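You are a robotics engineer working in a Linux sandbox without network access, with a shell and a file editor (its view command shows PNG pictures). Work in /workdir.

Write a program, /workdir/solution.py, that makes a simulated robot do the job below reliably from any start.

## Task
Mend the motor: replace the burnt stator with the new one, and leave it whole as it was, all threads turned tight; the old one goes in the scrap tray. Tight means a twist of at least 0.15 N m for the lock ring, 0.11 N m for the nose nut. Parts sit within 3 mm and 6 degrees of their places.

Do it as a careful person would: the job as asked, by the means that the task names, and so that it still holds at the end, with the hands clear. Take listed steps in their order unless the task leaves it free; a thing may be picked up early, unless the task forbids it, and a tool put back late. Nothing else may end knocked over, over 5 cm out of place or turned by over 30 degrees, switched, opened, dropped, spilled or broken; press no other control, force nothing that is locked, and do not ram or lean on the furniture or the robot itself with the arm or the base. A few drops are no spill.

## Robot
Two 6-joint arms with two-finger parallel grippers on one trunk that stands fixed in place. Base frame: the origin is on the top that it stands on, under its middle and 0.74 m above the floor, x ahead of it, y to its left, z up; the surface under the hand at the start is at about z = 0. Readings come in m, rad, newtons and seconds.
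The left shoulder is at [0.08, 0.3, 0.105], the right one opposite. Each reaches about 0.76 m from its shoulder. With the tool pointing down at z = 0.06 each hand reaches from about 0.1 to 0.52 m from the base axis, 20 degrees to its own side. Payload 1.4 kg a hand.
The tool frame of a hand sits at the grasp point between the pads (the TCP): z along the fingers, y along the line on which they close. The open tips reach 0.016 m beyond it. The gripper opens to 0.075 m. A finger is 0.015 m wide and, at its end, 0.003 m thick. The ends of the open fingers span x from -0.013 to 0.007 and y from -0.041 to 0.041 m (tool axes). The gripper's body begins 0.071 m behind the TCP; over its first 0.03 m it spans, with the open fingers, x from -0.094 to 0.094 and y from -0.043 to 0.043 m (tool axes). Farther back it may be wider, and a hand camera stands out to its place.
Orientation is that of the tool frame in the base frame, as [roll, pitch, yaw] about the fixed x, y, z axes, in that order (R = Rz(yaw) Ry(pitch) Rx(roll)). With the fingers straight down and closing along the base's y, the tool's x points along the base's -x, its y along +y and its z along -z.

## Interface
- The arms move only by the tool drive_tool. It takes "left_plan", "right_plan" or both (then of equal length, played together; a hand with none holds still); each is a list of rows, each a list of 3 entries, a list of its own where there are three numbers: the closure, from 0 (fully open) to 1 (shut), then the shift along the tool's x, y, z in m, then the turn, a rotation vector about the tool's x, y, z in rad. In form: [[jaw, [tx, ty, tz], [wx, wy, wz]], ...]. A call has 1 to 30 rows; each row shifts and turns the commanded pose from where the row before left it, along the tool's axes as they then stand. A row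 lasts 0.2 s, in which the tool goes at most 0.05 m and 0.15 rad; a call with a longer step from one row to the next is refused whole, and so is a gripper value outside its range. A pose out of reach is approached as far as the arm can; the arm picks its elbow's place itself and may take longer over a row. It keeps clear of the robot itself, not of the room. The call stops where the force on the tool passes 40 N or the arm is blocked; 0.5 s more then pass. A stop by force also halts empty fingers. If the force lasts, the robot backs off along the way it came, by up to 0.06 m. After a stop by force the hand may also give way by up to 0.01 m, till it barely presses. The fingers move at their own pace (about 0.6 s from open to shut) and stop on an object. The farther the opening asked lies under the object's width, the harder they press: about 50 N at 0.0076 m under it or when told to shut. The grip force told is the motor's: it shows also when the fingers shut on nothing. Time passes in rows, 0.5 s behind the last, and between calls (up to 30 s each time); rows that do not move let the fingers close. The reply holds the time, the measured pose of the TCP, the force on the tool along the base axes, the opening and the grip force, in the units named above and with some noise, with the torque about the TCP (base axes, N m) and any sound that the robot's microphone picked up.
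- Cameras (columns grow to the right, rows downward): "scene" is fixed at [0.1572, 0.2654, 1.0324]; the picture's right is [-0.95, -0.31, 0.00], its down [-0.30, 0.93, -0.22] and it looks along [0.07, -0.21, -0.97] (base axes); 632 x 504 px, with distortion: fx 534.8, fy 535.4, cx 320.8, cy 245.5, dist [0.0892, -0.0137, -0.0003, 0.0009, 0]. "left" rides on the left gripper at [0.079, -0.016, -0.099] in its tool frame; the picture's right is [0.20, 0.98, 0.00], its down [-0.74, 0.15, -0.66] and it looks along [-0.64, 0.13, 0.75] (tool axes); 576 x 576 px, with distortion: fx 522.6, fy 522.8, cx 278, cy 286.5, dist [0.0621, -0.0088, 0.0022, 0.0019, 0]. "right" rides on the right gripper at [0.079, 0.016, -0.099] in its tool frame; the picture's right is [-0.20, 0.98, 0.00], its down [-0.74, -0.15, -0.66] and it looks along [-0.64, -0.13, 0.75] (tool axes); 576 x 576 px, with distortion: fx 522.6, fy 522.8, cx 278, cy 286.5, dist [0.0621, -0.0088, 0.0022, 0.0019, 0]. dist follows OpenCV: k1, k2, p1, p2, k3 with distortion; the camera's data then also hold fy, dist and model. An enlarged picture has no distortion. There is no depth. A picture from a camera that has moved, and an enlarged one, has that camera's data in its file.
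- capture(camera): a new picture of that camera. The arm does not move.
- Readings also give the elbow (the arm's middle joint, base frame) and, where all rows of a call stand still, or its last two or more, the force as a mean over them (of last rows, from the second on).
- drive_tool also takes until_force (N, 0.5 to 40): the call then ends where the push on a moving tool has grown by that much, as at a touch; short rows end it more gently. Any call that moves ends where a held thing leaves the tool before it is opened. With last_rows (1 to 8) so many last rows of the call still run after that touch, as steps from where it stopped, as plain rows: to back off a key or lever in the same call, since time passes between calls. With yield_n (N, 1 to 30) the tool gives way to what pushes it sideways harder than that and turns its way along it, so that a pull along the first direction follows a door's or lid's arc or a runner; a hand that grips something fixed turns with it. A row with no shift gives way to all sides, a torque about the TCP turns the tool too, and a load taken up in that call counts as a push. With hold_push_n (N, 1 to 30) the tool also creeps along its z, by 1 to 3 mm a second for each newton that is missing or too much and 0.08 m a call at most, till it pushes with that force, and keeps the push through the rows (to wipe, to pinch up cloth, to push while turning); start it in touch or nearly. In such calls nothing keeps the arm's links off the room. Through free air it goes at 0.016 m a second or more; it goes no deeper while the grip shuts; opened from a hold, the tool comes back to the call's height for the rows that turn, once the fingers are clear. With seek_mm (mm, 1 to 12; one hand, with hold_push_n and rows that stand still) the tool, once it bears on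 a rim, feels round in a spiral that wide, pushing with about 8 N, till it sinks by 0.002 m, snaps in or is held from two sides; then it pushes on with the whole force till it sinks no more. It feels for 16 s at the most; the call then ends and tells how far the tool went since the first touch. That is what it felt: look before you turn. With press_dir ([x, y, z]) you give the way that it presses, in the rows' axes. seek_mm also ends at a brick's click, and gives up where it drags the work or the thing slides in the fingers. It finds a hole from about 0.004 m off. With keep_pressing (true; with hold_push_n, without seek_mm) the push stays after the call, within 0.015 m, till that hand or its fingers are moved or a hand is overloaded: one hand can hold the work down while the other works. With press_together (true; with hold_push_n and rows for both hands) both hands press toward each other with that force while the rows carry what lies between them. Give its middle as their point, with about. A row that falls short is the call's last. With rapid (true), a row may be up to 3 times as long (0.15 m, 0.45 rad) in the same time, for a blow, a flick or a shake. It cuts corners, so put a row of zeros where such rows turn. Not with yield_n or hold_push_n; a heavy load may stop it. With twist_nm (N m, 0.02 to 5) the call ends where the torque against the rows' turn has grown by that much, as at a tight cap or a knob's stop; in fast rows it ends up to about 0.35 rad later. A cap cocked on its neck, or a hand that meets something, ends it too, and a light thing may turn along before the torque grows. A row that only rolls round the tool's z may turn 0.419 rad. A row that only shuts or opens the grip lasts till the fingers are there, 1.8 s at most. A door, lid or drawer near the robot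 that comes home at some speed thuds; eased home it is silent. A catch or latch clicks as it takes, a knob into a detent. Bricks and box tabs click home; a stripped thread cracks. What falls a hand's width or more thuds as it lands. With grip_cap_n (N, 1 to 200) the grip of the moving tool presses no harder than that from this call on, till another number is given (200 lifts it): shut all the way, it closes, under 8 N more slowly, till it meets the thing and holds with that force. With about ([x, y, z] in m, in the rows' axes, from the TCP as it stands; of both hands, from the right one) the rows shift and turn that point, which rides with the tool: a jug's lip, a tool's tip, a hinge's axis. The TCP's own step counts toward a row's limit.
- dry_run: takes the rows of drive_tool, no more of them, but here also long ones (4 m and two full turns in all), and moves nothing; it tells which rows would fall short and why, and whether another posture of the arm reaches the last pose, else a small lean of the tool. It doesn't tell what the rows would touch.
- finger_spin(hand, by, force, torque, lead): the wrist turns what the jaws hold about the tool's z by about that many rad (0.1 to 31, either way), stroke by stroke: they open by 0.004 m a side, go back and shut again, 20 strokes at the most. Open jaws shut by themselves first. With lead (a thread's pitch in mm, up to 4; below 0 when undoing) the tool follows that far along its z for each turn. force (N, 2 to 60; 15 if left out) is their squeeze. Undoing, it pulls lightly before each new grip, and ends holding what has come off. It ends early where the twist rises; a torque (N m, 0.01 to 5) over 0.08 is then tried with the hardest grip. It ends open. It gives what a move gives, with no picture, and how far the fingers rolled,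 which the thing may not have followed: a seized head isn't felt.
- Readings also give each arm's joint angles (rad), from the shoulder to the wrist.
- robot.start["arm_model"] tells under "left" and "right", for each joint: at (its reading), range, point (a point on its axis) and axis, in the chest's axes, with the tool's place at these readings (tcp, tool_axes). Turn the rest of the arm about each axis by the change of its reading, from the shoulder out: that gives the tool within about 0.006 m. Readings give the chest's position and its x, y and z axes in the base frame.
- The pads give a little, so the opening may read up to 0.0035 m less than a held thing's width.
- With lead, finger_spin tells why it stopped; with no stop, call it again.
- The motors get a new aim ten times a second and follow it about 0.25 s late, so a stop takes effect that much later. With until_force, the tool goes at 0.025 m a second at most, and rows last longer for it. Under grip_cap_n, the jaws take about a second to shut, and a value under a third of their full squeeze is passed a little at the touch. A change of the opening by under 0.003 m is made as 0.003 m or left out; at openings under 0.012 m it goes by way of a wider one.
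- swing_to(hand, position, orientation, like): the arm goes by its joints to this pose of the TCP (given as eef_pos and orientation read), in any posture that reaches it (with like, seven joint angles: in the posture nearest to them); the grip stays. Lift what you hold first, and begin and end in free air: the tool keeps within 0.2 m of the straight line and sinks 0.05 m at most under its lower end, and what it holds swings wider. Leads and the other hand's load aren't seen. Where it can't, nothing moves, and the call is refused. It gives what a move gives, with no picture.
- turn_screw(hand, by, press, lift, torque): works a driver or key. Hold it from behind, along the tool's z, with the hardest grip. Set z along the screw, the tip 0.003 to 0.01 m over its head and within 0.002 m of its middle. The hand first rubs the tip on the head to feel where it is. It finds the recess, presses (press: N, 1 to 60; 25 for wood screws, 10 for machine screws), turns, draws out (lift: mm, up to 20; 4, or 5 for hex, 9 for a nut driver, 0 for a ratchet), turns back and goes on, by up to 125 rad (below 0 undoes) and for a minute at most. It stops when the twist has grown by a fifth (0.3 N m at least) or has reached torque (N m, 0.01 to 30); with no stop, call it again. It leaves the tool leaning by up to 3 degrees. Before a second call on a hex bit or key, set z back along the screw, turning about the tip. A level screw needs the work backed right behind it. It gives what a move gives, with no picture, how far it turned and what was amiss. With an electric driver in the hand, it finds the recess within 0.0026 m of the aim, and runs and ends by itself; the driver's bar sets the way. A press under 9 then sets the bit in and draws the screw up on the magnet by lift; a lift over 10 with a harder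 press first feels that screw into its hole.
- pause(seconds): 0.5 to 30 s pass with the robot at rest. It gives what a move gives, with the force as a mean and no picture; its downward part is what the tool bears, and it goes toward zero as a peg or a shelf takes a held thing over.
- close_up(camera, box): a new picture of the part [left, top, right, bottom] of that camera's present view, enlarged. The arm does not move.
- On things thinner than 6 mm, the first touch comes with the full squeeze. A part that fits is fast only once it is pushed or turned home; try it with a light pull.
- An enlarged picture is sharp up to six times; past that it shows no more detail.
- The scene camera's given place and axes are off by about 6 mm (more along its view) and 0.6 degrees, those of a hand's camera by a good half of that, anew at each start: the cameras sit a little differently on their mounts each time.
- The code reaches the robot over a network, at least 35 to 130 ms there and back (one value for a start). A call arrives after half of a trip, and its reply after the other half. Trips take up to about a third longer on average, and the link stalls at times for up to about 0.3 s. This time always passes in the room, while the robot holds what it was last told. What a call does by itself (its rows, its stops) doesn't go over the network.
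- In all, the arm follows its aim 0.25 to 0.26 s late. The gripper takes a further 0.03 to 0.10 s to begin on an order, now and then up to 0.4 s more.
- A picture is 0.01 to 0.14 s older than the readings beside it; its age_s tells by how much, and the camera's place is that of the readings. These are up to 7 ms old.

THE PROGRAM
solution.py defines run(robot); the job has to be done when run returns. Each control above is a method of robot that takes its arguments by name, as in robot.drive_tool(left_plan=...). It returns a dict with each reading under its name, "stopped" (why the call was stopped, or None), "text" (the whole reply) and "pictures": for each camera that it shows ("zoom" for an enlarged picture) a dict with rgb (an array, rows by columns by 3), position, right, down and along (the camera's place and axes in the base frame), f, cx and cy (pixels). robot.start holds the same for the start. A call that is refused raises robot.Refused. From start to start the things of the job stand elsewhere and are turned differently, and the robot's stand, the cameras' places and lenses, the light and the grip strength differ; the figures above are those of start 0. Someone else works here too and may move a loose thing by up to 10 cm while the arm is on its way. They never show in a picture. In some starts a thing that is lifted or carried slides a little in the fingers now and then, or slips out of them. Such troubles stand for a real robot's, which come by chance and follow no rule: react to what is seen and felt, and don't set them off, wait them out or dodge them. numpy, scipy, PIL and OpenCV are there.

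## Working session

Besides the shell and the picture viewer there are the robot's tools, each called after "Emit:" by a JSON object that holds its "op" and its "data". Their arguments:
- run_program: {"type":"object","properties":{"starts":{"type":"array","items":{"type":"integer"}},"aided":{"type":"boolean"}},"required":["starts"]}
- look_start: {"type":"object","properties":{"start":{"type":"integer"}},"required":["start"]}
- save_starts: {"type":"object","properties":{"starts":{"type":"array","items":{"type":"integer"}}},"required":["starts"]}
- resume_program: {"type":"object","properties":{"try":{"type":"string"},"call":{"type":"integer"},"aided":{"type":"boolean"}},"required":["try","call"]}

Start 0 reads:
clock: 0.0
left_eef_pos: [0.3982, 0.2965, 0.1204]
left_orientation: [-3.136, -0.01, 3.14]
left_contact_force: [0.2, 0.6, 0.2]
left_torque: [-0.02, -0.03, 0.01]
left_grip_width: 0.0749
left_grasp_force: 0.1
left_joint angles: [0.007, 0.442, 0.0, 1.304, 1.407, 1.566, 0.007]
left_elbow: [0.1929, 0.2991, 0.344]
right_eef_pos: [0.3044, -0.2976, 0.1258]
right_orientation: [3.136, -0.018, -3.128]
right_contact_force: [0.4, 0.7, 0.1]
right_torque: [0.0, 0.0, 0.01]
right_grip_width: 0.0749
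right_grasp_force: 0.1
right_joint angles: [0.009, 0.077, 0.0, 1.745, 1.337, 1.566, -0.007]
right_elbow: [0.1, -0.3, 0.3681]
chest position: [0.0, -0.0001, 0.105]
chest axes: [[1.0, 0.0, 0.0], [0.0, 1.0, 0.0], [0.0, 0.0, 1.0]]
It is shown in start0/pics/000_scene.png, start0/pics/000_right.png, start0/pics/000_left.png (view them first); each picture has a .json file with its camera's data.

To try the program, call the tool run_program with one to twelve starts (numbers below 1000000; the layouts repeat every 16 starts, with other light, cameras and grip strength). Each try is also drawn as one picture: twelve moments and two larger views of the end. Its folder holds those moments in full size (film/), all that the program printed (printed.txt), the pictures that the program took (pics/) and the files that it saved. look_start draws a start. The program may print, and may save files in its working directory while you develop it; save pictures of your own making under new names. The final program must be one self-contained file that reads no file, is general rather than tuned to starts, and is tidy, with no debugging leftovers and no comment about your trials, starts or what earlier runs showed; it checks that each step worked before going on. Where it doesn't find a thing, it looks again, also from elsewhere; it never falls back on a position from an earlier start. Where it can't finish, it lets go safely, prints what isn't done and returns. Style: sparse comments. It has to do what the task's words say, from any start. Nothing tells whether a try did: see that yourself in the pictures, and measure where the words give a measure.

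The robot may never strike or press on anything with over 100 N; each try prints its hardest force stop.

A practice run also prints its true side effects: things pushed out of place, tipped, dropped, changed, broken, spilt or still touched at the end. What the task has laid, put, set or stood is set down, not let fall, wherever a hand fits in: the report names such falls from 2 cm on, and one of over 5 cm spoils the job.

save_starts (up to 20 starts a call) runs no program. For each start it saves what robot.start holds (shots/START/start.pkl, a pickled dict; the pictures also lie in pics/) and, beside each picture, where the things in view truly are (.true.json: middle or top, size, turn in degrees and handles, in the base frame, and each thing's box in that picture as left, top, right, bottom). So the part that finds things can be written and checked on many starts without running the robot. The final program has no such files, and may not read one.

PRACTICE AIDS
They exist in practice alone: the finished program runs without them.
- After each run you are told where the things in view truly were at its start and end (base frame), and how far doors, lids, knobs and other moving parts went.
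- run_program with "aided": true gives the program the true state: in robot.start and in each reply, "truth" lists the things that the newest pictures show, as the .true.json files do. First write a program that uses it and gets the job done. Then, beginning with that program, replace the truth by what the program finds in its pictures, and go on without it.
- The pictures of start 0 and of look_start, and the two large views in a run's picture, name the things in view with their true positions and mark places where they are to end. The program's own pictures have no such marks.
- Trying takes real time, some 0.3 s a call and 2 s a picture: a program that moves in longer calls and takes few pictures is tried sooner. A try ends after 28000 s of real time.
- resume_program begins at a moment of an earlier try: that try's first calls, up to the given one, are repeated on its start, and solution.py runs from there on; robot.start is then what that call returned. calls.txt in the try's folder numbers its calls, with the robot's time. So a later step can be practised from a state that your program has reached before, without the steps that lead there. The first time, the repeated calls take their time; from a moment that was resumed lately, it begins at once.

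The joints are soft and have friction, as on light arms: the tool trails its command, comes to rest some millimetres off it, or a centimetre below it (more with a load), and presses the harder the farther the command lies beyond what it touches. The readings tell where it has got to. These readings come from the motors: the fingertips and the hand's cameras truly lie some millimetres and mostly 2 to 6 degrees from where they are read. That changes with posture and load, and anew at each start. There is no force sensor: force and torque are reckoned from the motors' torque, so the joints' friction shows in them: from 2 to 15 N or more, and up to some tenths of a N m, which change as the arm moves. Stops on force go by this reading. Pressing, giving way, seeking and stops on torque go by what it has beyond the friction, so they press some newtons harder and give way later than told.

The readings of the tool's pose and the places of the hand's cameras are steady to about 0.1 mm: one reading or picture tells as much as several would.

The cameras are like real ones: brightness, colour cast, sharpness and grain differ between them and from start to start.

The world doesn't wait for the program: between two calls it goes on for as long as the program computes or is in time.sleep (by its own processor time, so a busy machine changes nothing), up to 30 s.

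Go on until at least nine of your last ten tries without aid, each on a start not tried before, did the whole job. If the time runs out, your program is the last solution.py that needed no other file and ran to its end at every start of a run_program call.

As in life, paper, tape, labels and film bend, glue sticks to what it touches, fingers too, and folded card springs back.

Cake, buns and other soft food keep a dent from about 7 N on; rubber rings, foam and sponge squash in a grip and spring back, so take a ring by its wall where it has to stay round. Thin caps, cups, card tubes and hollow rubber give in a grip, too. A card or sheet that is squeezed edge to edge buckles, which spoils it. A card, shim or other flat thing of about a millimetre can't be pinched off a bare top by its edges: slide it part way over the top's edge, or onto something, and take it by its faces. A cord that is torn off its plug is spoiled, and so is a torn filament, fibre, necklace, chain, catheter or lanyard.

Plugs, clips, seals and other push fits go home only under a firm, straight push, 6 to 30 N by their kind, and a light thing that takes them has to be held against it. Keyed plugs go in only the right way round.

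```bash
cd /workdir; ls -laR . | head -50; cat start0/pics/*.json; nproc; free -g; python3 -V
```

```text
.:
total 16
drwxr-xr-x  4 agent agent 4096 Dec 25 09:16 .
drwxr-xr-x 22 root  root  4096 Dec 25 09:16 ..
drwxr-xr-x  2 agent agent 4096 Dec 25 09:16 pics
drwxr-xr-x  3 agent agent 4096 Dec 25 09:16 start0

./pics:
total 8
drwxr-xr-x 2 agent agent 4096 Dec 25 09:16 .
drwxr-xr-x 4 agent agent 4096 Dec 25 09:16 ..

./start0:
total 12
drwxr-xr-x 3 agent agent 4096 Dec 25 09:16 .
drwxr-xr-x 4 agent agent 4096 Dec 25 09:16 ..
drwxr-xr-x 2 agent agent 4096 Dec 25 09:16 pics

./start0/pics:
total 1176
drwxr-xr-x 2 agent agent   4096 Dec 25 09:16 .
drwxr-xr-x 3 agent agent   4096 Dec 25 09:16 ..
-rw-r--r-- 1 agent agent    273 Jan  1  1970 000_left.json
-rw-r--r-- 1 agent agent 321673 Jan  1  1970 000_left.png
-rw-r--r-- 1 agent agent    277 Jan  1  1970 000_right.json
-rw-r--r-- 1 agent agent 399953 Jan  1  1970 000_right.png
-rw-r--r-- 1 agent agent    278 Jan  1  1970 000_scene.json
-rw-r--r-- 1 agent agent 455549 Jan  1  1970 000_scene.png
{"position": [0.3211, 0.2805, 0.22], "right": [-0.203, 0.9792, -0.0028], "down": [0.7457, 0.1565, 0.6476], "along": [0.6346, 0.1294, -0.762], "f": 522.6, "cx": 278.0, "cy": 286.5, "fy": 522.8, "dist": [0.0621, -0.0088, 0.0022, 0.0019, 0], "model": "radial", "age_s": 0.024}{"position": [0.2279, -0.2822, 0.226], "right": [0.1872, 0.9824, 0.0015], "down": [0.7535, -0.1446, 0.6413], "along": [0.6302, -0.1188, -0.7673], "f": 522.6, "cx": 278.0, "cy": 286.5, "fy": 522.8, "dist": [0.0621, -0.0088, 0.0022, 0.0019, 0], "model": "radial", "age_s": 0.026}{"position": [0.1572, 0.2654, 1.0324], "right": [-0.9521, -0.3056, 0.0], "down": [-0.2979, 0.9279, -0.2241], "along": [0.0685, -0.2133, -0.9746], "f": 534.8, "cx": 320.8, "cy": 245.5, "fy": 535.4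, "dist": [0.0892, -0.0137, -0.0003, 0.0009, 0], "model": "radial", "age_s": 0.047}2
               total        used        free      shared  buff/cache   available
Mem:               3           0           3           0           0           3
Swap:              0           0           0
Python 3.13.15
```

View /workdir/start0/pics/000_scene.png

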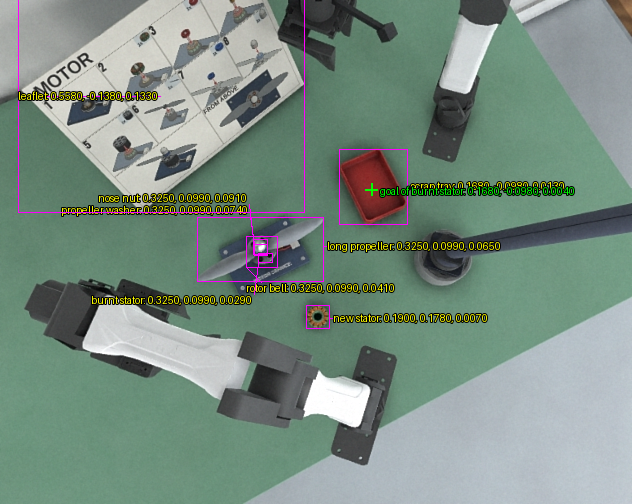

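View /workdir/start0/pics/000_right.png

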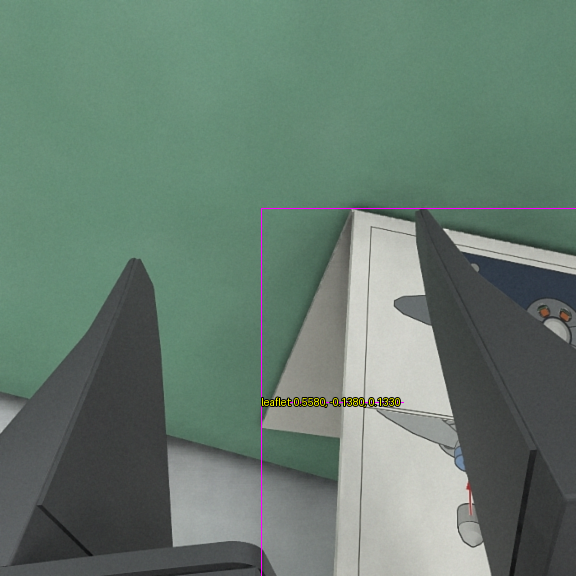

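View /workdir/start0/pics/000_left.png

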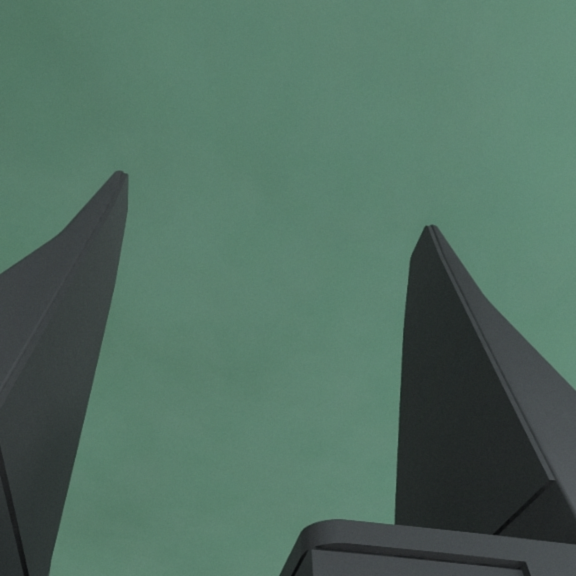

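Emit:
{"op": "save_starts", "data": {"starts": [0,1,2,3,4,5,6,7,8,9,10,11,12,13,14,15]}}

```text
shots/0: start.pkl, pics/000_scene.true.json, pics/000_right.true.json, pics/000_left.true.json
shots/1: start.pkl, pics/000_scene.true.json, pics/000_right.true.json, pics/000_left.true.json
shots/2: start.pkl, pics/000_scene.true.json, pics/000_right.true.json, pics/000_left.true.json
shots/3: start.pkl, pics/000_scene.true.json, pics/000_right.true.json, pics/000_left.true.json
shots/4: start.pkl, pics/000_scene.true.json, pics/000_right.true.json, pics/000_left.true.json
shots/5: start.pkl, pics/000_scene.true.json, pics/000_right.true.json, pics/000_left.true.json
shots/6: start.pkl, pics/000_scene.true.json, pics/000_right.true.json, pics/000_left.true.json
shots/7: start.pkl, pics/000_scene.true.json, pics/000_right.true.json, pics/000_left.true.json
shots/8: start.pkl, pics/000_scene.true.json, pics/000_right.true.json, pics/000_left.true.json
shots/9: start.pkl, pics/000_scene.true.json, pics/000_right.true.json, pics/000_left.true.json
shots/10: start.pkl, pics/000_scene.true.json, pics/000_right.true.json, pics/000_left.true.json
shots/11: start.pkl, pics/000_scene.true.json, pics/000_right.true.json, pics/000_left.true.json
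shots/12: start.pkl, pics/000_scene.true.json, pics/000_right.true.json, pics/000_left.true.json
shots/13: start.pkl, pics/000_scene.true.json, pics/000_right.true.json, pics/000_left.true.json
shots/14: start.pkl, pics/000_scene.true.json, pics/000_right.true.json, pics/000_left.true.json
shots/15: start.pkl, pics/000_scene.true.json, pics/000_right.true.json, pics/000_left.true.json
```

```bash
cd /workdir; cat > solution.py <<'E'
import numpy as np
from PIL import Image
def run(robot):
    print({k:v for k,v in robot.start.items() if k not in('pictures',)})
    for i,b in enumerate([[20,0,170,120],[150,0,310,128],[60,90,220,218],[190,190,330,302],[290,290,350,338],[320,140,430,228]]):
        r=robot.close_up(camera='scene',box=b)
        print(r['text'])
        p=r['pictures']['zoom']; print({k:v for k,v in p.items() if k!='rgb'},p['rgb'].shape)
E
```

```text
(no output)
```

Emit:
{"op": "run_program", "data": {"starts": [0], "aided": true}}

```text
start 0: the program ran to its end; ended at 1 s after 6 calls; force stops 0; side effects: none; picture: runs/002_start0/film.png
truly, at the start (base frame, m): new stator middle [0.19, 0.178, 0.007], turned 155.0 degrees; rotor bell middle [0.325, 0.099, 0.041], turned -135.0 degrees; long propeller middle [0.325, 0.099, 0.065], turned -135.0 degrees; propeller washer middle [0.325, 0.099, 0.074], turned -135.0 degrees; nose nut middle [0.325, 0.099, 0.091], turned -135.0 degrees; burnt stator middle [0.325, 0.099, 0.029], turned -135.0 degrees; scrap tray top [0.168, -0.098, 0.004], turned -47.0 degrees; scrap tray middle [0.168, -0.098, 0.013], turned -47.0 degrees; leaflet middle [0.558, -0.138, 0.133], turned -121.0 degrees
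truly, at the end (base frame, m): new stator middle [0.19, 0.178, 0.007], turned 155.0 degrees; rotor bell middle [0.325, 0.099, 0.041], turned -135.0 degrees; long propeller middle [0.325, 0.099, 0.065], turned -135.0 degrees; propeller washer middle [0.325, 0.099, 0.074], turned -135.0 degrees; nose nut middle [0.325, 0.099, 0.091], turned -135.0 degrees; burnt stator middle [0.325, 0.099, 0.029], turned -135.0 degrees; scrap tray top [0.168, -0.098, 0.004], turned -47.0 degrees; scrap tray middle [0.168, -0.098, 0.013], turned -47.0 degrees; leaflet middle [0.558, -0.138, 0.133], turned -121.0 degrees
 1.74568, 1.3371, 1.56486, -0.00681], 'range': [[-2.58309, 3.01942], [-1.53589, 2.05949], [0.0, 0.0], [0.03491, 3.05433], [-1.53589, 1.53589], [0.03491, 3.10669], [-2.05949, 2.05949]], 'point': [[0.06, -0.3, -0.0409], [0.08, -0.2998, 0.0], [0.08, -0.2998, 0.0], [0.1002, -0.2997, 0.2633], [0.3524, -0.2977, 0.2604], [0.3906, -0.2974, 0.1857], [0.3505, -0.2975, 0.1511]], 'axis': [[0.0, 0.0, 1.0], [-0.0079, 1.0, 0.0], [0.0, 0.0, 0.0], [-0.0079, 1.0, 0.0], [-0.0079, 1.0, 0.0], [-0.9998, -0.0079, 0.0179], [-0.0179, 0.0057, -0.9998]], 'slides': [False, False, False, False, False, False, False], 'tcp': [0.3041, -0.2974, 0.0209], 'tool_axes': [[-0.9997, -0.0148, 0.0178], [-0.0147, 0.9999, 0.006], [-0.0179, 0.0057, -0.9998]]}}}
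4.28 times; it has an f, cx and cy of its own
{'position': array([0.1572, 0.2654, 1.0324]), 'right': array([-0.9521, -0.3056,  0.    ]), 'down': array([-0.2979,  0.9279, -0.2241]), 'along': array([ 0.0685, -0.2133, -0.9746]), 'f': 2289.9, 'cx': 1258.0, 'cy': 1025.9, 'age_s': 0.047} (504, 632, 3)
4.00 times; it has an f, cx and cy of its own
{'position': array([0.1572, 0.2654, 1.0324]), 'right': array([-0.9521, -0.3056,  0.    ]), 'down': array([-0.2979,  0.9279, -0.2241]), 'along': array([ 0.0685, -0.2133, -0.9746]), 'f': 2138.3, 'cx': 674.8, 'cy': 965.4, 'age_s': 0.045} (504, 632, 3)
3.97 times; it has an f, cx and cy of its own
{'position': array([0.1572, 0.2654, 1.0324]), 'right': array([-0.9521, -0.3056,  0.    ]), 'down': array([-0.2979,  0.9279, -0.2241]), 'along': array([ 0.0685, -0.2133, -0.9746]), 'f': 2125.3, 'cx': 1023.1, 'cy': 611.1, 'age_s': 0.052} (504, 632, 3)
4.51 times; it has an f, cx and cy of its own
{'position': array([0.1572, 0.2654, 1.0324]), 'right': array([-0.9521, -0.3056,  0.    ]), 'down': array([-0.2979,  0.9279, -0.2241]), 'along': array([ 0.0685, -0.2133, -0.9746]), 'f': 2414.0, 'cx': 589.0, 'cy': 249.9, 'age_s': 0.049} (504, 632, 3)
10.55 times; it has an f, cx and cy of its own
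{'position': array([0.1572, 0.2654, 1.0324]), 'right': array([-0.9521, -0.3056,  0.    ]), 'down': array([-0.2979,  0.9279, -0.2241]), 'along': array([ 0.0685, -0.2133, -0.9746]), 'f': 5642.6, 'cx': 324.4, 'cy': -468.5, 'age_s': 0.023} (504, 632, 3)
5.76 times; it has an f, cx and cy of its own
{'position': array([0.1572, 0.2654, 1.0324]), 'right': array([-0.9521, -0.3056,  0.    ]), 'down': array([-0.2979,  0.9279, -0.2241]), 'along': array([ 0.0685, -0.2133, -0.9746]), 'f': 3079.2, 'cx': 5.2, 'cy': 604.6, 'age_s': 0.03} (504, 632, 3)
```

```bash
cd /workdir; ls -R runs/002_start0; cat runs/002_start0/printed.txt | head -c 9000; cat shots/0/pics/000_scene.true.json; cat runs/002_start0/calls.txt
```

```text
runs/002_start0:
calls.txt
film
film.png
pics
printed.txt
solution.py

runs/002_start0/film:
00_0s.png
01_0s.png
02_0s.png
03_0s.png
04_0s.png
05_0s.png
06_1s.png
07_1s.png
08_1s.png
09_1s.png
10_1s.png
11_1s.png

runs/002_start0/pics:
000_left.json
000_left.png
000_right.json
000_right.png
000_scene.json
000_scene.png
001_zoom.json
001_zoom.png
002_zoom.json
002_zoom.png
003_zoom.json
003_zoom.png
004_zoom.json
004_zoom.png
005_zoom.json
005_zoom.png
006_zoom.json
006_zoom.png
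{'stopped': None, 'text': 'clock: 0.0\nleft_eef_pos: [0.3982, 0.2965, 0.1204]\nleft_orientation: [-3.136, -0.01, 3.14]\nleft_contact_force: [0.2, 0.6, 0.2]\nleft_torque: [-0.02, -0.03, 0.01]\nleft_grip_width: 0.0749\nleft_grasp_force: 0.1\nleft_joint angles: [0.007, 0.442, 0.0, 1.304, 1.407, 1.566, 0.007]\nleft_elbow: [0.1929, 0.2991, 0.344]\nright_eef_pos: [0.3044, -0.2976, 0.1258]\nright_orientation: [3.136, -0.018, -3.128]\nright_contact_force: [0.4, 0.7, 0.1]\nright_torque: [0.0, 0.0, 0.01]\nright_grip_width: 0.0749\nright_grasp_force: 0.1\nright_joint angles: [0.009, 0.077, 0.0, 1.745, 1.337, 1.566, -0.007]\nright_elbow: [0.1, -0.3, 0.3681]\nchest position: [0.0, -0.0001, 0.105]\nchest axes: [[1.0, 0.0, 0.0], [0.0, 1.0, 0.0], [0.0, 0.0, 1.0]]', 'clock': 0.0, 'left_eef_pos': [0.3982, 0.2965, 0.1204], 'left_orientation': [-3.136, -0.01, 3.14], 'left_contact_force': [0.2, 0.6, 0.2], 'left_torque': [-0.02, -0.03, 0.01], 'left_grip_width': 0.0749, 'left_grasp_force': 0.1, 'left_joint angles': [0.007, 0.442, 0.0, 1.304, 1.407, 1.566, 0.007], 'left_elbow': [0.1929, 0.2991, 0.344], 'right_eef_pos': [0.3044, -0.2976, 0.1258], 'right_orientation': [3.136, -0.018, -3.128], 'right_contact_force': [0.4, 0.7, 0.1], 'right_torque': [0.0, 0.0, 0.01], 'right_grip_width': 0.0749, 'right_grasp_force': 0.1, 'right_joint angles': [0.009, 0.077, 0.0, 1.745, 1.337, 1.566, -0.007], 'right_elbow': [0.1, -0.3, 0.3681], 'chest position': [0.0, -0.0001, 0.105], 'chest axes': [[1.0, 0.0, 0.0], [0.0, 1.0, 0.0], [0.0, 0.0, 1.0]], 'truth': [{'name': 'new stator', 'centre': [0.19, 0.178, 0.007], 'size': [0.042, 0.042, 0.014], 'yaw': 155.0, 'tilt': 0, 'foot_top_z': [0.0, 0.014]}, {'name': 'rotor bell', 'centre': [0.325, 0.099, 0.041], 'size': [0.054, 0.053, 0.036], 'yaw': -135.0, 'tilt': 0, 'foot_top_z':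 [0.023, 0.06]}, {'name': 'long propeller', 'centre': [0.325, 0.099, 0.065], 'size': [0.254, 0.029, 0.01], 'yaw': -135.0, 'tilt': 0, 'foot_top_z': [0.06, 0.07]}, {'name': 'propeller washer', 'centre': [0.325, 0.099, 0.074], 'size': [0.025, 0.025, 0.008], 'yaw': -135.0, 'tilt': 0, 'foot_top_z': [0.07, 0.078]}, {'name': 'nose nut', 'centre': [0.325, 0.099, 0.091], 'size': [0.023, 0.023, 0.025], 'yaw': -135.0, 'tilt': 0, 'foot_top_z': [0.078, 0.103]}, {'name': 'burnt stator', 'centre': [0.325, 0.099, 0.029], 'size': [0.042, 0.042, 0.014], 'yaw': -135.0, 'tilt': 0, 'foot_top_z': [0.022, 0.036]}, {'name': 'scrap tray', 'top': [0.168, -0.098, 0.004], 'size': [0.12, 0.08], 'yaw': -47.0}, {'name': 'scrap tray', 'centre': [0.168, -0.098, 0.013], 'size': [0.13, 0.09, 0.025], 'yaw': -47.0, 'tilt': 0, 'foot_top_z': [0.0, 0.025]}, {'name': 'leaflet', 'centre': [0.558, -0.138, 0.133], 'size': [0.42, 0.193, 0.265], 'yaw': -121.0, 'tilt': 0, 'foot_top_z': [0.0, 0.265]}], 'arm_model': {'left': {'at': [0.00733, 0.44209, 0.0, 1.30306, 1.40639, 1.56573, 0.00628], 'range': [[-2.58309, 3.01942], [-1.53589, 2.05949], [0.0, 0.0], [0.03491, 3.05433], [-1.53589, 1.53589], [0.03491, 3.10669], [-2.05949, 2.05949]], 'point': [[0.06, 0.3, -0.0409], [0.08, 0.2998, 0.0], [0.08, 0.2998, 0.0], [0.1929, 0.299, 0.2387], [0.4446, 0.2972, 0.2552], [0.4834, 0.2969, 0.1808], [0.4435, 0.297, 0.1459]], 'axis': [[0.0, 0.0, -1.0], [0.0073, 1.0, 0.0], [0.0, 0.0, 0.0], [0.0073, 1.0, 0.0], [0.0073, 1.0, 0.0], [0.9999, -0.0073, -0.01], [0.01, 0.0051, 0.9999]], 'slides': [False, False, False, False, False, False, False], 'tcp': [0.3982, 0.2964, 0.0154], 'tool_axes': [[-1.0, 0.001, 0.01], [0.0009, 1.0, -0.0051], [-0.01, -0.0051, -0.9999]]}, 'right': {'at': [0.00785, 0.07662, 0.0, 1.74568, 1.3371, 1.56486, -0.00681], 'range':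 [[-2.58309, 3.01942], [-1.53589, 2.05949], [0.0, 0.0], [0.03491, 3.05433], [-1.53589, 1.53589], [0.03491, 3.10669], [-2.05949, 2.05949]], 'point': [[0.06, -0.3, -0.0409], [0.08, -0.2998, 0.0], [0.08, -0.2998, 0.0], [0.1002, -0.2997, 0.2633], [0.3524, -0.2977, 0.2604], [0.3906, -0.2974, 0.1857], [0.3505, -0.2975, 0.1511]], 'axis': [[0.0, 0.0, 1.0], [-0.0079, 1.0, 0.0], [0.0, 0.0, 0.0], [-0.0079, 1.0, 0.0], [-0.0079, 1.0, 0.0], [-0.9998, -0.0079, 0.0179], [-0.0179, 0.0057, -0.9998]], 'slides': [False, False, False, False, False, False, False], 'tcp': [0.3041, -0.2974, 0.0209], 'tool_axes': [[-0.9997, -0.0148, 0.0178], [-0.0147, 0.9999, 0.006], [-0.0179, 0.0057, -0.9998]]}}}
4.28 times; it has an f, cx and cy of its own
{'position': array([0.1572, 0.2654, 1.0324]), 'right': array([-0.9521, -0.3056,  0.    ]), 'down': array([-0.2979,  0.9279, -0.2241]), 'along': array([ 0.0685, -0.2133, -0.9746]), 'f': 2289.9, 'cx': 1258.0, 'cy': 1025.9, 'age_s': 0.047} (504, 632, 3)
4.00 times; it has an f, cx and cy of its own
{'position': array([0.1572, 0.2654, 1.0324]), 'right': array([-0.9521, -0.3056,  0.    ]), 'down': array([-0.2979,  0.9279, -0.2241]), 'along': array([ 0.0685, -0.2133, -0.9746]), 'f': 2138.3, 'cx': 674.8, 'cy': 965.4, 'age_s': 0.045} (504, 632, 3)
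3.97 times; it has an f, cx and cy of its own
{'position': array([0.1572, 0.2654, 1.0324]), 'right': array([-0.9521, -0.3056,  0.    ]), 'down': array([-0.2979,  0.9279, -0.2241]), 'along': array([ 0.0685, -0.2133, -0.9746]), 'f': 2125.3, 'cx': 1023.1, 'cy': 611.1, 'age_s': 0.052} (504, 632, 3)
4.51 times; it has an f, cx and cy of its own
{'position': array([0.1572, 0.2654, 1.0324]), 'right': array([-0.9521, -0.3056,  0.    ]), 'down': array([-0.2979,  0.9279, -0.2241]), 'along': array([ 0.0685, -0.2133, -0.9746]), 'f': 2414.0, 'cx': 589.0, 'cy': 249.9, 'age_s': 0.049} (504, 632, 3)
10.55 times; it has an f, cx and cy of its own
{'position': array([0.1572, 0.2654, 1.0324]), 'right': array([-0.9521, -0.3056,  0.    ]), 'down': array([-0.2979,  0.9279, -0.2241]), 'along': array([ 0.0685, -0.2133, -0.9746]), 'f': 5642.6, 'cx': 324.4, 'cy': -468.5, 'age_s': 0.023} (504, 632, 3)
5.76 times; it has an f, cx and cy of its own
{'position': array([0.1572, 0.2654, 1.0324]), 'right': array([-0.9521, -0.3056,  0.    ]), 'down': array([-0.2979,  0.9279, -0.2241]), 'along': array([ 0.0685, -0.2133, -0.9746]), 'f': 3079.2, 'cx': 5.2, 'cy': 604.6, 'age_s': 0.03} (504, 632, 3)
{"time_s": 0.0, "things": [{"name": "new stator", "centre": [0.19, 0.178, 0.007], "size": [0.042, 0.042, 0.014], "yaw": 155.0, "tilt": 0, "foot_top_z": [0.0, 0.014], "box": [306, 305, 329, 328]}, {"name": "rotor bell", "centre": [0.325, 0.099, 0.041], "size": [0.054, 0.053, 0.036], "yaw": -135.0, "tilt": 0, "foot_top_z": [0.023, 0.06], "box": [246, 236, 277, 267]}, {"name": "long propeller", "centre": [0.325, 0.099, 0.065], "size": [0.254, 0.029, 0.01], "yaw": -135.0, "tilt": 0, "foot_top_z": [0.06, 0.07], "box": [197, 217, 323, 281]}, {"name": "propeller washer", "centre": [0.325, 0.099, 0.074], "size": [0.025, 0.025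, 0.008], "yaw": -135.0, "tilt": 0, "foot_top_z": [0.07, 0.078], "box": [254, 244, 267, 255]}, {"name": "nose nut", "centre": [0.325, 0.099, 0.091], "size": [0.023, 0.023, 0.025], "yaw": -135.0, "tilt": 0, "foot_top_z": [0.078, 0.103], "box": [253, 239, 267, 254]}, {"name": "burnt stator", "centre": [0.325, 0.099, 0.029], "size": [0.042, 0.042, 0.014], "yaw": -135.0, "tilt": 0, "foot_top_z": [0.022, 0.036], "box": [258, 253, 272, 262]}, {"name": "scrap tray", "top": [0.168, -0.098, 0.004], "size": [0.12, 0.08], "yaw": -47.0}, {"name": "scrap tray", "centre": [0.168, -0.098, 0.013], "size": [0.13, 0.09, 0.025], "yaw": -47.0, "tilt": 0, "foot_top_z": [0.0, 0.025], "box": [339, 149, 407, 224]}, {"name": "leaflet", "centre": [0.558, -0.138, 0.133], "size": [0.42, 0.193, 0.265], "yaw": -121.0, "tilt": 0, "foot_top_z": [0.0, 0.265], "box": [18, -21, 304, 212]}]}1 0.1 s close_up
2 0.2 s close_up
3 0.4 s close_up
4 0.5 s close_up
5 0.6 s close_up
6 0.8 s close_up
```

```bash
cd /workdir; mkdir -p tmp; cat > mont.py <<'E'
import sys
from PIL import Image, ImageDraw
def mont(files,out,cols=3,w=None,labels=None):
    ims=[Image.open(f).convert('RGB') if isinstance(f,str) else Image.fromarray(f) for f in files]
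    if w: ims=[i.resize((w,int(i.height*w/i.width)),Image.LANCZOS) for i in ims]
    W=max(i.width for i in ims);H=max(i.height for i in ims)
    rows=(len(ims)+cols-1)//cols
    M=Image.new('RGB',(W*cols,H*rows))
    for k,i in enumerate(ims):
        l=labels[k] if labels else (files[k].split('/')[-1] if isinstance(files[k],str) else str(k))
        ImageDraw.Draw(i).text((3,3),l,fill=(255,255,0))
        M.paste(i,(k%cols*W,k//cols*H))
    M.save(out)
if __name__=='__main__':
    mont(sys.argv[4:],sys.argv[1],int(sys.argv[2]),int(sys.argv[3]) or None)
E
python3 mont.py tmp/m.png 3 0 runs/002_start0/pics/00[1-6]_zoom.png
python3 -c "
from mont import mont
mont(['shots/%d/pics/000_scene.png'%i for i in range(16)],'tmp/s.png',4,480,[str(i) for i in range(16)])
import json
for i in range(16):
    t=json.load(open('shots/%d/pics/000_scene.true.json'%i))['things']
    c=json.load(open('shots/%d/pics/000_scene.json'%i))
    print(i,c['position'],c['along'],c['f'])
    for x in t: print('    ',x['name'],x.get('centre',x.get('top')),x['size'],x['yaw'])
" | grep -v "washer\|xxx" | head -170
```

```text
0 [0.1572, 0.2654, 1.0324] [0.0685, -0.2133, -0.9746] 534.8
     new stator [0.19, 0.178, 0.007] [0.042, 0.042, 0.014] 155.0
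     rotor bell [0.325, 0.099, 0.041] [0.054, 0.053, 0.036] -135.0
     long propeller [0.325, 0.099, 0.065] [0.254, 0.029, 0.01] -135.0
     nose nut [0.325, 0.099, 0.091] [0.023, 0.023, 0.025] -135.0
     burnt stator [0.325, 0.099, 0.029] [0.042, 0.042, 0.014] -135.0
     scrap tray [0.168, -0.098, 0.004] [0.12, 0.08] -47.0
     scrap tray [0.168, -0.098, 0.013] [0.13, 0.09, 0.025] -47.0
     leaflet [0.558, -0.138, 0.133] [0.42, 0.193, 0.265] -121.0
1 [0.2176, 0.2703, 1.0456] [0.1126, -0.1625, -0.9803] 532.1
     new stator [0.186, 0.123, 0.007] [0.042, 0.042, 0.014] 135.0
     rotor bell [0.396, 0.17, 0.041] [0.054, 0.053, 0.036] -135.0
     long propeller [0.396, 0.17, 0.065] [0.254, 0.029, 0.01] -135.0
     nose nut [0.396, 0.17, 0.091] [0.023, 0.023, 0.025] -135.0
     burnt stator [0.396, 0.17, 0.029] [0.042, 0.042, 0.014] -135.0
     scrap tray [0.326, -0.001, 0.004] [0.12, 0.08] -147.0
     scrap tray [0.326, -0.001, 0.013] [0.13, 0.09, 0.025] -147.0
     leaflet [0.638, -0.055, 0.133] [0.42, 0.193, 0.265] -121.0
2 [-0.2957, -0.2971, 0.732] [0.5901, 0.5449, -0.5956] 658.5
     new stator [0.197, 0.255, 0.007] [0.042, 0.042, 0.014] 24.0
     rotor bell [0.361, 0.205, 0.041] [0.054, 0.053, 0.036] -135.0
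     long propeller [0.361, 0.205, 0.065] [0.254, 0.029, 0.01] -135.0
     lock ring [0.361, 0.205, 0.04] [0.028, 0.027, 0.009] -135.0
     nose nut [0.361, 0.205, 0.091] [0.023, 0.023, 0.025] -135.0
     burnt stator [0.361, 0.205, 0.029] [0.042, 0.042, 0.014] -135.0
     scrap tray [0.291, 0.025, 0.004] [0.12, 0.08] 115.0
     scrap tray [0.291, 0.025, 0.013] [0.13, 0.09, 0.025] 115.0
     leaflet [0.608, -0.011, 0.133] [0.42, 0.193, 0.265] -128.0
3 [0.0382, 0.3681, 1.0537] [0.2027, -0.1869, -0.9612] 502.5
     new stator [0.136, 0.209, 0.007] [0.042, 0.042, 0.014] -159.0
     rotor bell [0.29, 0.134, 0.041] [0.054, 0.053, 0.036] -135.0
     long propeller [0.29, 0.134, 0.065] [0.254, 0.029, 0.01] -135.0
     nose nut [0.29, 0.134, 0.091] [0.023, 0.023, 0.025] -135.0
     scrap tray [0.244, -0.026, 0.004] [0.12, 0.08] -126.0
     scrap tray [0.244, -0.026, 0.013] [0.13, 0.09, 0.025] -126.0
     leaflet [0.579, -0.016, 0.133] [0.42, 0.193, 0.265] -139.0
4 [-0.0276, 0.0358, 0.9833] [0.4101, 0.0598, -0.9101] 588.9
     new stator [0.454, 0.113, 0.007] [0.042, 0.042, 0.014] -35.0
     rotor bell [0.325, 0.17, 0.041] [0.054, 0.053, 0.036] -135.0
     long propeller [0.325, 0.17, 0.065] [0.254, 0.029, 0.01] -135.0
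     nose nut [0.325, 0.17, 0.091] [0.023, 0.023, 0.025] -135.0
     burnt stator [0.325, 0.17, 0.029] [0.042, 0.042, 0.014] -135.0
     scrap tray [0.226, 0.024, 0.004] [0.12, 0.08] -69.0
     scrap tray [0.226, 0.024, 0.013] [0.13, 0.09, 0.025] -69.0
     leaflet [0.602, -0.117, 0.133] [0.42, 0.193, 0.265] -135.0
5 [-0.2902, 0.2373, 0.793] [0.6791, -0.117, -0.7247] 609.9
     new stator [0.122, 0.021, 0.007] [0.042, 0.042, 0.014] 151.0
     rotor bell [0.361, 0.205, 0.041] [0.054, 0.053, 0.036] -135.0
     long propeller [0.361, 0.205, 0.065] [0.254, 0.029, 0.01] -135.0
     lock ring [0.361, 0.205, 0.04] [0.028, 0.027, 0.009] -135.0
     nose nut [0.361, 0.205, 0.091] [0.023, 0.023, 0.025] -135.0
     burnt stator [0.361, 0.205, 0.029] [0.042, 0.042, 0.014] -135.0
     scrap tray [0.255, -0.014, 0.004] [0.12, 0.08] -135.0
     leaflet [0.611, 0.046, 0.133] [0.42, 0.193, 0.265] -148.0
     scrap tray [0.255, -0.014, 0.013] [0.13, 0.09, 0.025] -135.0
6 [-0.2639, -0.2865, 0.654] [0.5821, 0.5757, -0.5742] 658.1
     new stator [0.269, 0.049, 0.007] [0.042, 0.042, 0.014] 134.0
     rotor bell [0.255, 0.17, 0.041] [0.054, 0.053, 0.036] -135.0
     long propeller [0.255, 0.17, 0.065] [0.254, 0.029, 0.01] -135.0
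     nose nut [0.255, 0.17, 0.091] [0.023, 0.023, 0.025] -135.0
     scrap tray [0.13, 0.092, 0.004] [0.12, 0.08] 126.0
     leaflet [0.568, 0.04, 0.133] [0.42, 0.193, 0.265] -120.0
     scrap tray [0.13, 0.092, 0.013] [0.13, 0.09, 0.025] 126.0
7 [-0.1752, 0.2023, 0.7094] [0.6505, -0.2903, -0.7018] 613.6
     new stator [0.433, -0.046, 0.007] [0.042, 0.042, 0.014] 9.0
     rotor bell [0.45, 0.09, 0.041] [0.054, 0.053, 0.036] 180.0
     long propeller [0.45, 0.09, 0.065] [0.254, 0.029, 0.01] -180.0
     nose nut [0.45, 0.09, 0.091] [0.023, 0.023, 0.025] 180.0
     scrap tray [0.22, 0.01, 0.004] [0.12, 0.08] -180.0
     leaflet [0.557, -0.281, 0.133] [0.42, 0.193, 0.265] -175.0
     scrap tray [0.22, 0.01, 0.013] [0.13, 0.09, 0.025] -180.0
8 [0.0232, 0.0868, 0.9825] [0.2931, -0.0778, -0.9529] 529.4
     new stator [0.188, 0.022, 0.007] [0.042, 0.042, 0.014] -106.0
     rotor bell [0.325, 0.099, 0.041] [0.054, 0.053, 0.036] -135.0
     long propeller [0.325, 0.099, 0.065] [0.254, 0.029, 0.01] -135.0
     nose nut [0.325, 0.099, 0.091] [0.023, 0.023, 0.025] -135.0
     burnt stator [0.325, 0.099, 0.029] [0.042, 0.042, 0.014] -135.0
     scrap tray [0.219, -0.12, 0.004] [0.12, 0.08] -135.0
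     scrap tray [0.219, -0.12, 0.013] [0.13, 0.09, 0.025] -135.0
     leaflet [0.579, -0.121, 0.133] [0.42, 0.193, 0.265] -137.0
9 [-0.0772, 0.0261, 1.0424] [0.3186, 0.0266, -0.9475] 680.6
     new stator [0.399, 0.135, 0.007] [0.042, 0.042, 0.014] -145.0
     rotor bell [0.29, 0.134, 0.041] [0.054, 0.053, 0.036] -135.0
     long propeller [0.29, 0.134, 0.065] [0.254, 0.029, 0.01] -135.0
     nose nut [0.29, 0.134, 0.091] [0.023, 0.023, 0.025] -135.0
     burnt stator [0.29, 0.134, 0.029] [0.042, 0.042, 0.014] -135.0
     scrap tray [0.184, -0.085, 0.004] [0.12, 0.08] -135.0
     leaflet [0.464, -0.159, 0.133] [0.42, 0.193, 0.265] -123.0
     scrap tray [0.184, -0.085, 0.013] [0.13, 0.09, 0.025] -135.0
10 [-0.3249, 0.1172, 0.7144] [0.7485, -0.0277, -0.6626] 600.8
     new stator [0.332, 0.006, 0.007] [0.042, 0.042, 0.014] 94.0
     rotor bell [0.29, 0.134, 0.041] [0.054, 0.053, 0.036] -135.0
     long propeller [0.29, 0.134, 0.065] [0.254, 0.029, 0.01] -135.0
     nose nut [0.29, 0.134, 0.091] [0.023, 0.023, 0.025] -135.0
     scrap tray [0.184, -0.085, 0.004] [0.12, 0.08] -135.0
     leaflet [0.528, -0.07, 0.133] [0.42, 0.193, 0.265] -147.0
     scrap tray [0.184, -0.085, 0.013] [0.13, 0.09, 0.025] -135.0
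11 [-0.1334, -0.0211, 0.8791] [0.536, 0.0658, -0.8417] 669.3
     new stator [0.168, -0.03, 0.007] [0.042, 0.042, 0.014] -83.0
     rotor bell [0.325, 0.099, 0.041] [0.054, 0.053, 0.036] -135.0
     long propeller [0.325, 0.099, 0.065] [0.254, 0.029, 0.01] -135.0
     lock ring [0.325, 0.099, 0.04] [0.028, 0.027, 0.009] -135.0
     nose nut [0.325, 0.099, 0.091] [0.023, 0.023, 0.025] -135.0
     scrap tray [0.219, -0.12, 0.004] [0.12, 0.08] -135.0
     scrap tray [0.219, -0.12, 0.013] [0.13, 0.09, 0.025] -135.0
     leaflet [0.586, 0.026, 0.133] [0.42, 0.193, 0.265] -123.0
12 [0.1359, 0.0119, 0.9697] [0.2367, 0.0202, -0.9714] 555.1
     new stator [0.437, 0.031, 0.007] [0.042, 0.042, 0.014] 36.0
     rotor bell [0.361, 0.134, 0.041] [0.054, 0.053, 0.036] -135.0
     long propeller [0.361, 0.134, 0.065] [0.254, 0.029, 0.01] -135.0
     nose nut [0.361, 0.134, 0.091] [0.023, 0.023, 0.025] -135.0
     burnt stator [0.361, 0.134, 0.029] [0.042, 0.042, 0.014] -135.0
     scrap tray [0.235, -0.044, 0.004] [0.12, 0.08] -59.0
     leaflet [0.598, -0.192, 0.133] [0.42, 0.193, 0.265] -134.0
     scrap tray [0.235, -0.044, 0.013] [0.13, 0.09, 0.025] -59.0
13 [-0.2712, -0.1569, 0.8755] [0.5078, 0.3751, -0.7755] 680.6
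     new stator [0.182, 0.245, 0.007] [0.042, 0.042, 0.014] 115.0
     rotor bell [0.29, 0.205, 0.041] [0.054, 0.053, 0.036] -135.0
     long propeller [0.29, 0.205, 0.065] [0.254, 0.029, 0.01] -135.0
     nose nut [0.29, 0.205, 0.091] [0.023, 0.023, 0.025] -135.0
     scrap tray [0.184, -0.014, 0.004] [0.12, 0.08] -135.0
     scrap tray [0.184, -0.014, 0.013] [0.13, 0.09, 0.025] -135.0
     leaflet [0.529, -0.014, 0.133] [0.42, 0.193, 0.265] -126.0
14 [-0.5079, 0.1947, 0.5234] [0.8957, -0.0975, -0.4338] 646.6
     new stator [0.071, 0.055, 0.007] [0.042, 0.042, 0.014] 179.0
     rotor bell [0.325, 0.17, 0.041] [0.054, 0.053, 0.036] -135.0
     long propeller [0.325, 0.17, 0.065] [0.254, 0.029, 0.01] -135.0
     nose nut [0.325, 0.17, 0.091] [0.023, 0.023, 0.025] -135.0
     scrap tray [0.219, -0.049, 0.004] [0.12, 0.08] -135.0
     scrap tray [0.219, -0.049, 0.013] [0.13, 0.09, 0.025] -135.0
     leaflet [0.603, 0.03, 0.133] [0.42, 0.193, 0.265] -148.0
15 [0.0431, -0.0269, 0.9944] [0.3483, 0.1379, -0.9272] 580.5
     new stator [0.312, 0.191, 0.007] [0.042, 0.042, 0.014] 166.0
     rotor bell [0.325, 0.099, 0.041] [0.054, 0.053, 0.036] -135.0
     long propeller [0.325, 0.099, 0.065] [0.254, 0.029, 0.01] -135.0
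     nose nut [0.325, 0.099, 0.091] [0.023, 0.023, 0.025] -135.0
     burnt stator [0.325, 0.099, 0.029] [0.042, 0.042, 0.014] -135.0
     scrap tray [0.243, -0.078, 0.004] [0.12, 0.08] -147.0
     scrap tray [0.243, -0.078, 0.013] [0.13, 0.09, 0.025] -147.0
     leaflet [0.678, -0.096, 0.133] [0.42, 0.193, 0.265] -130.0
```

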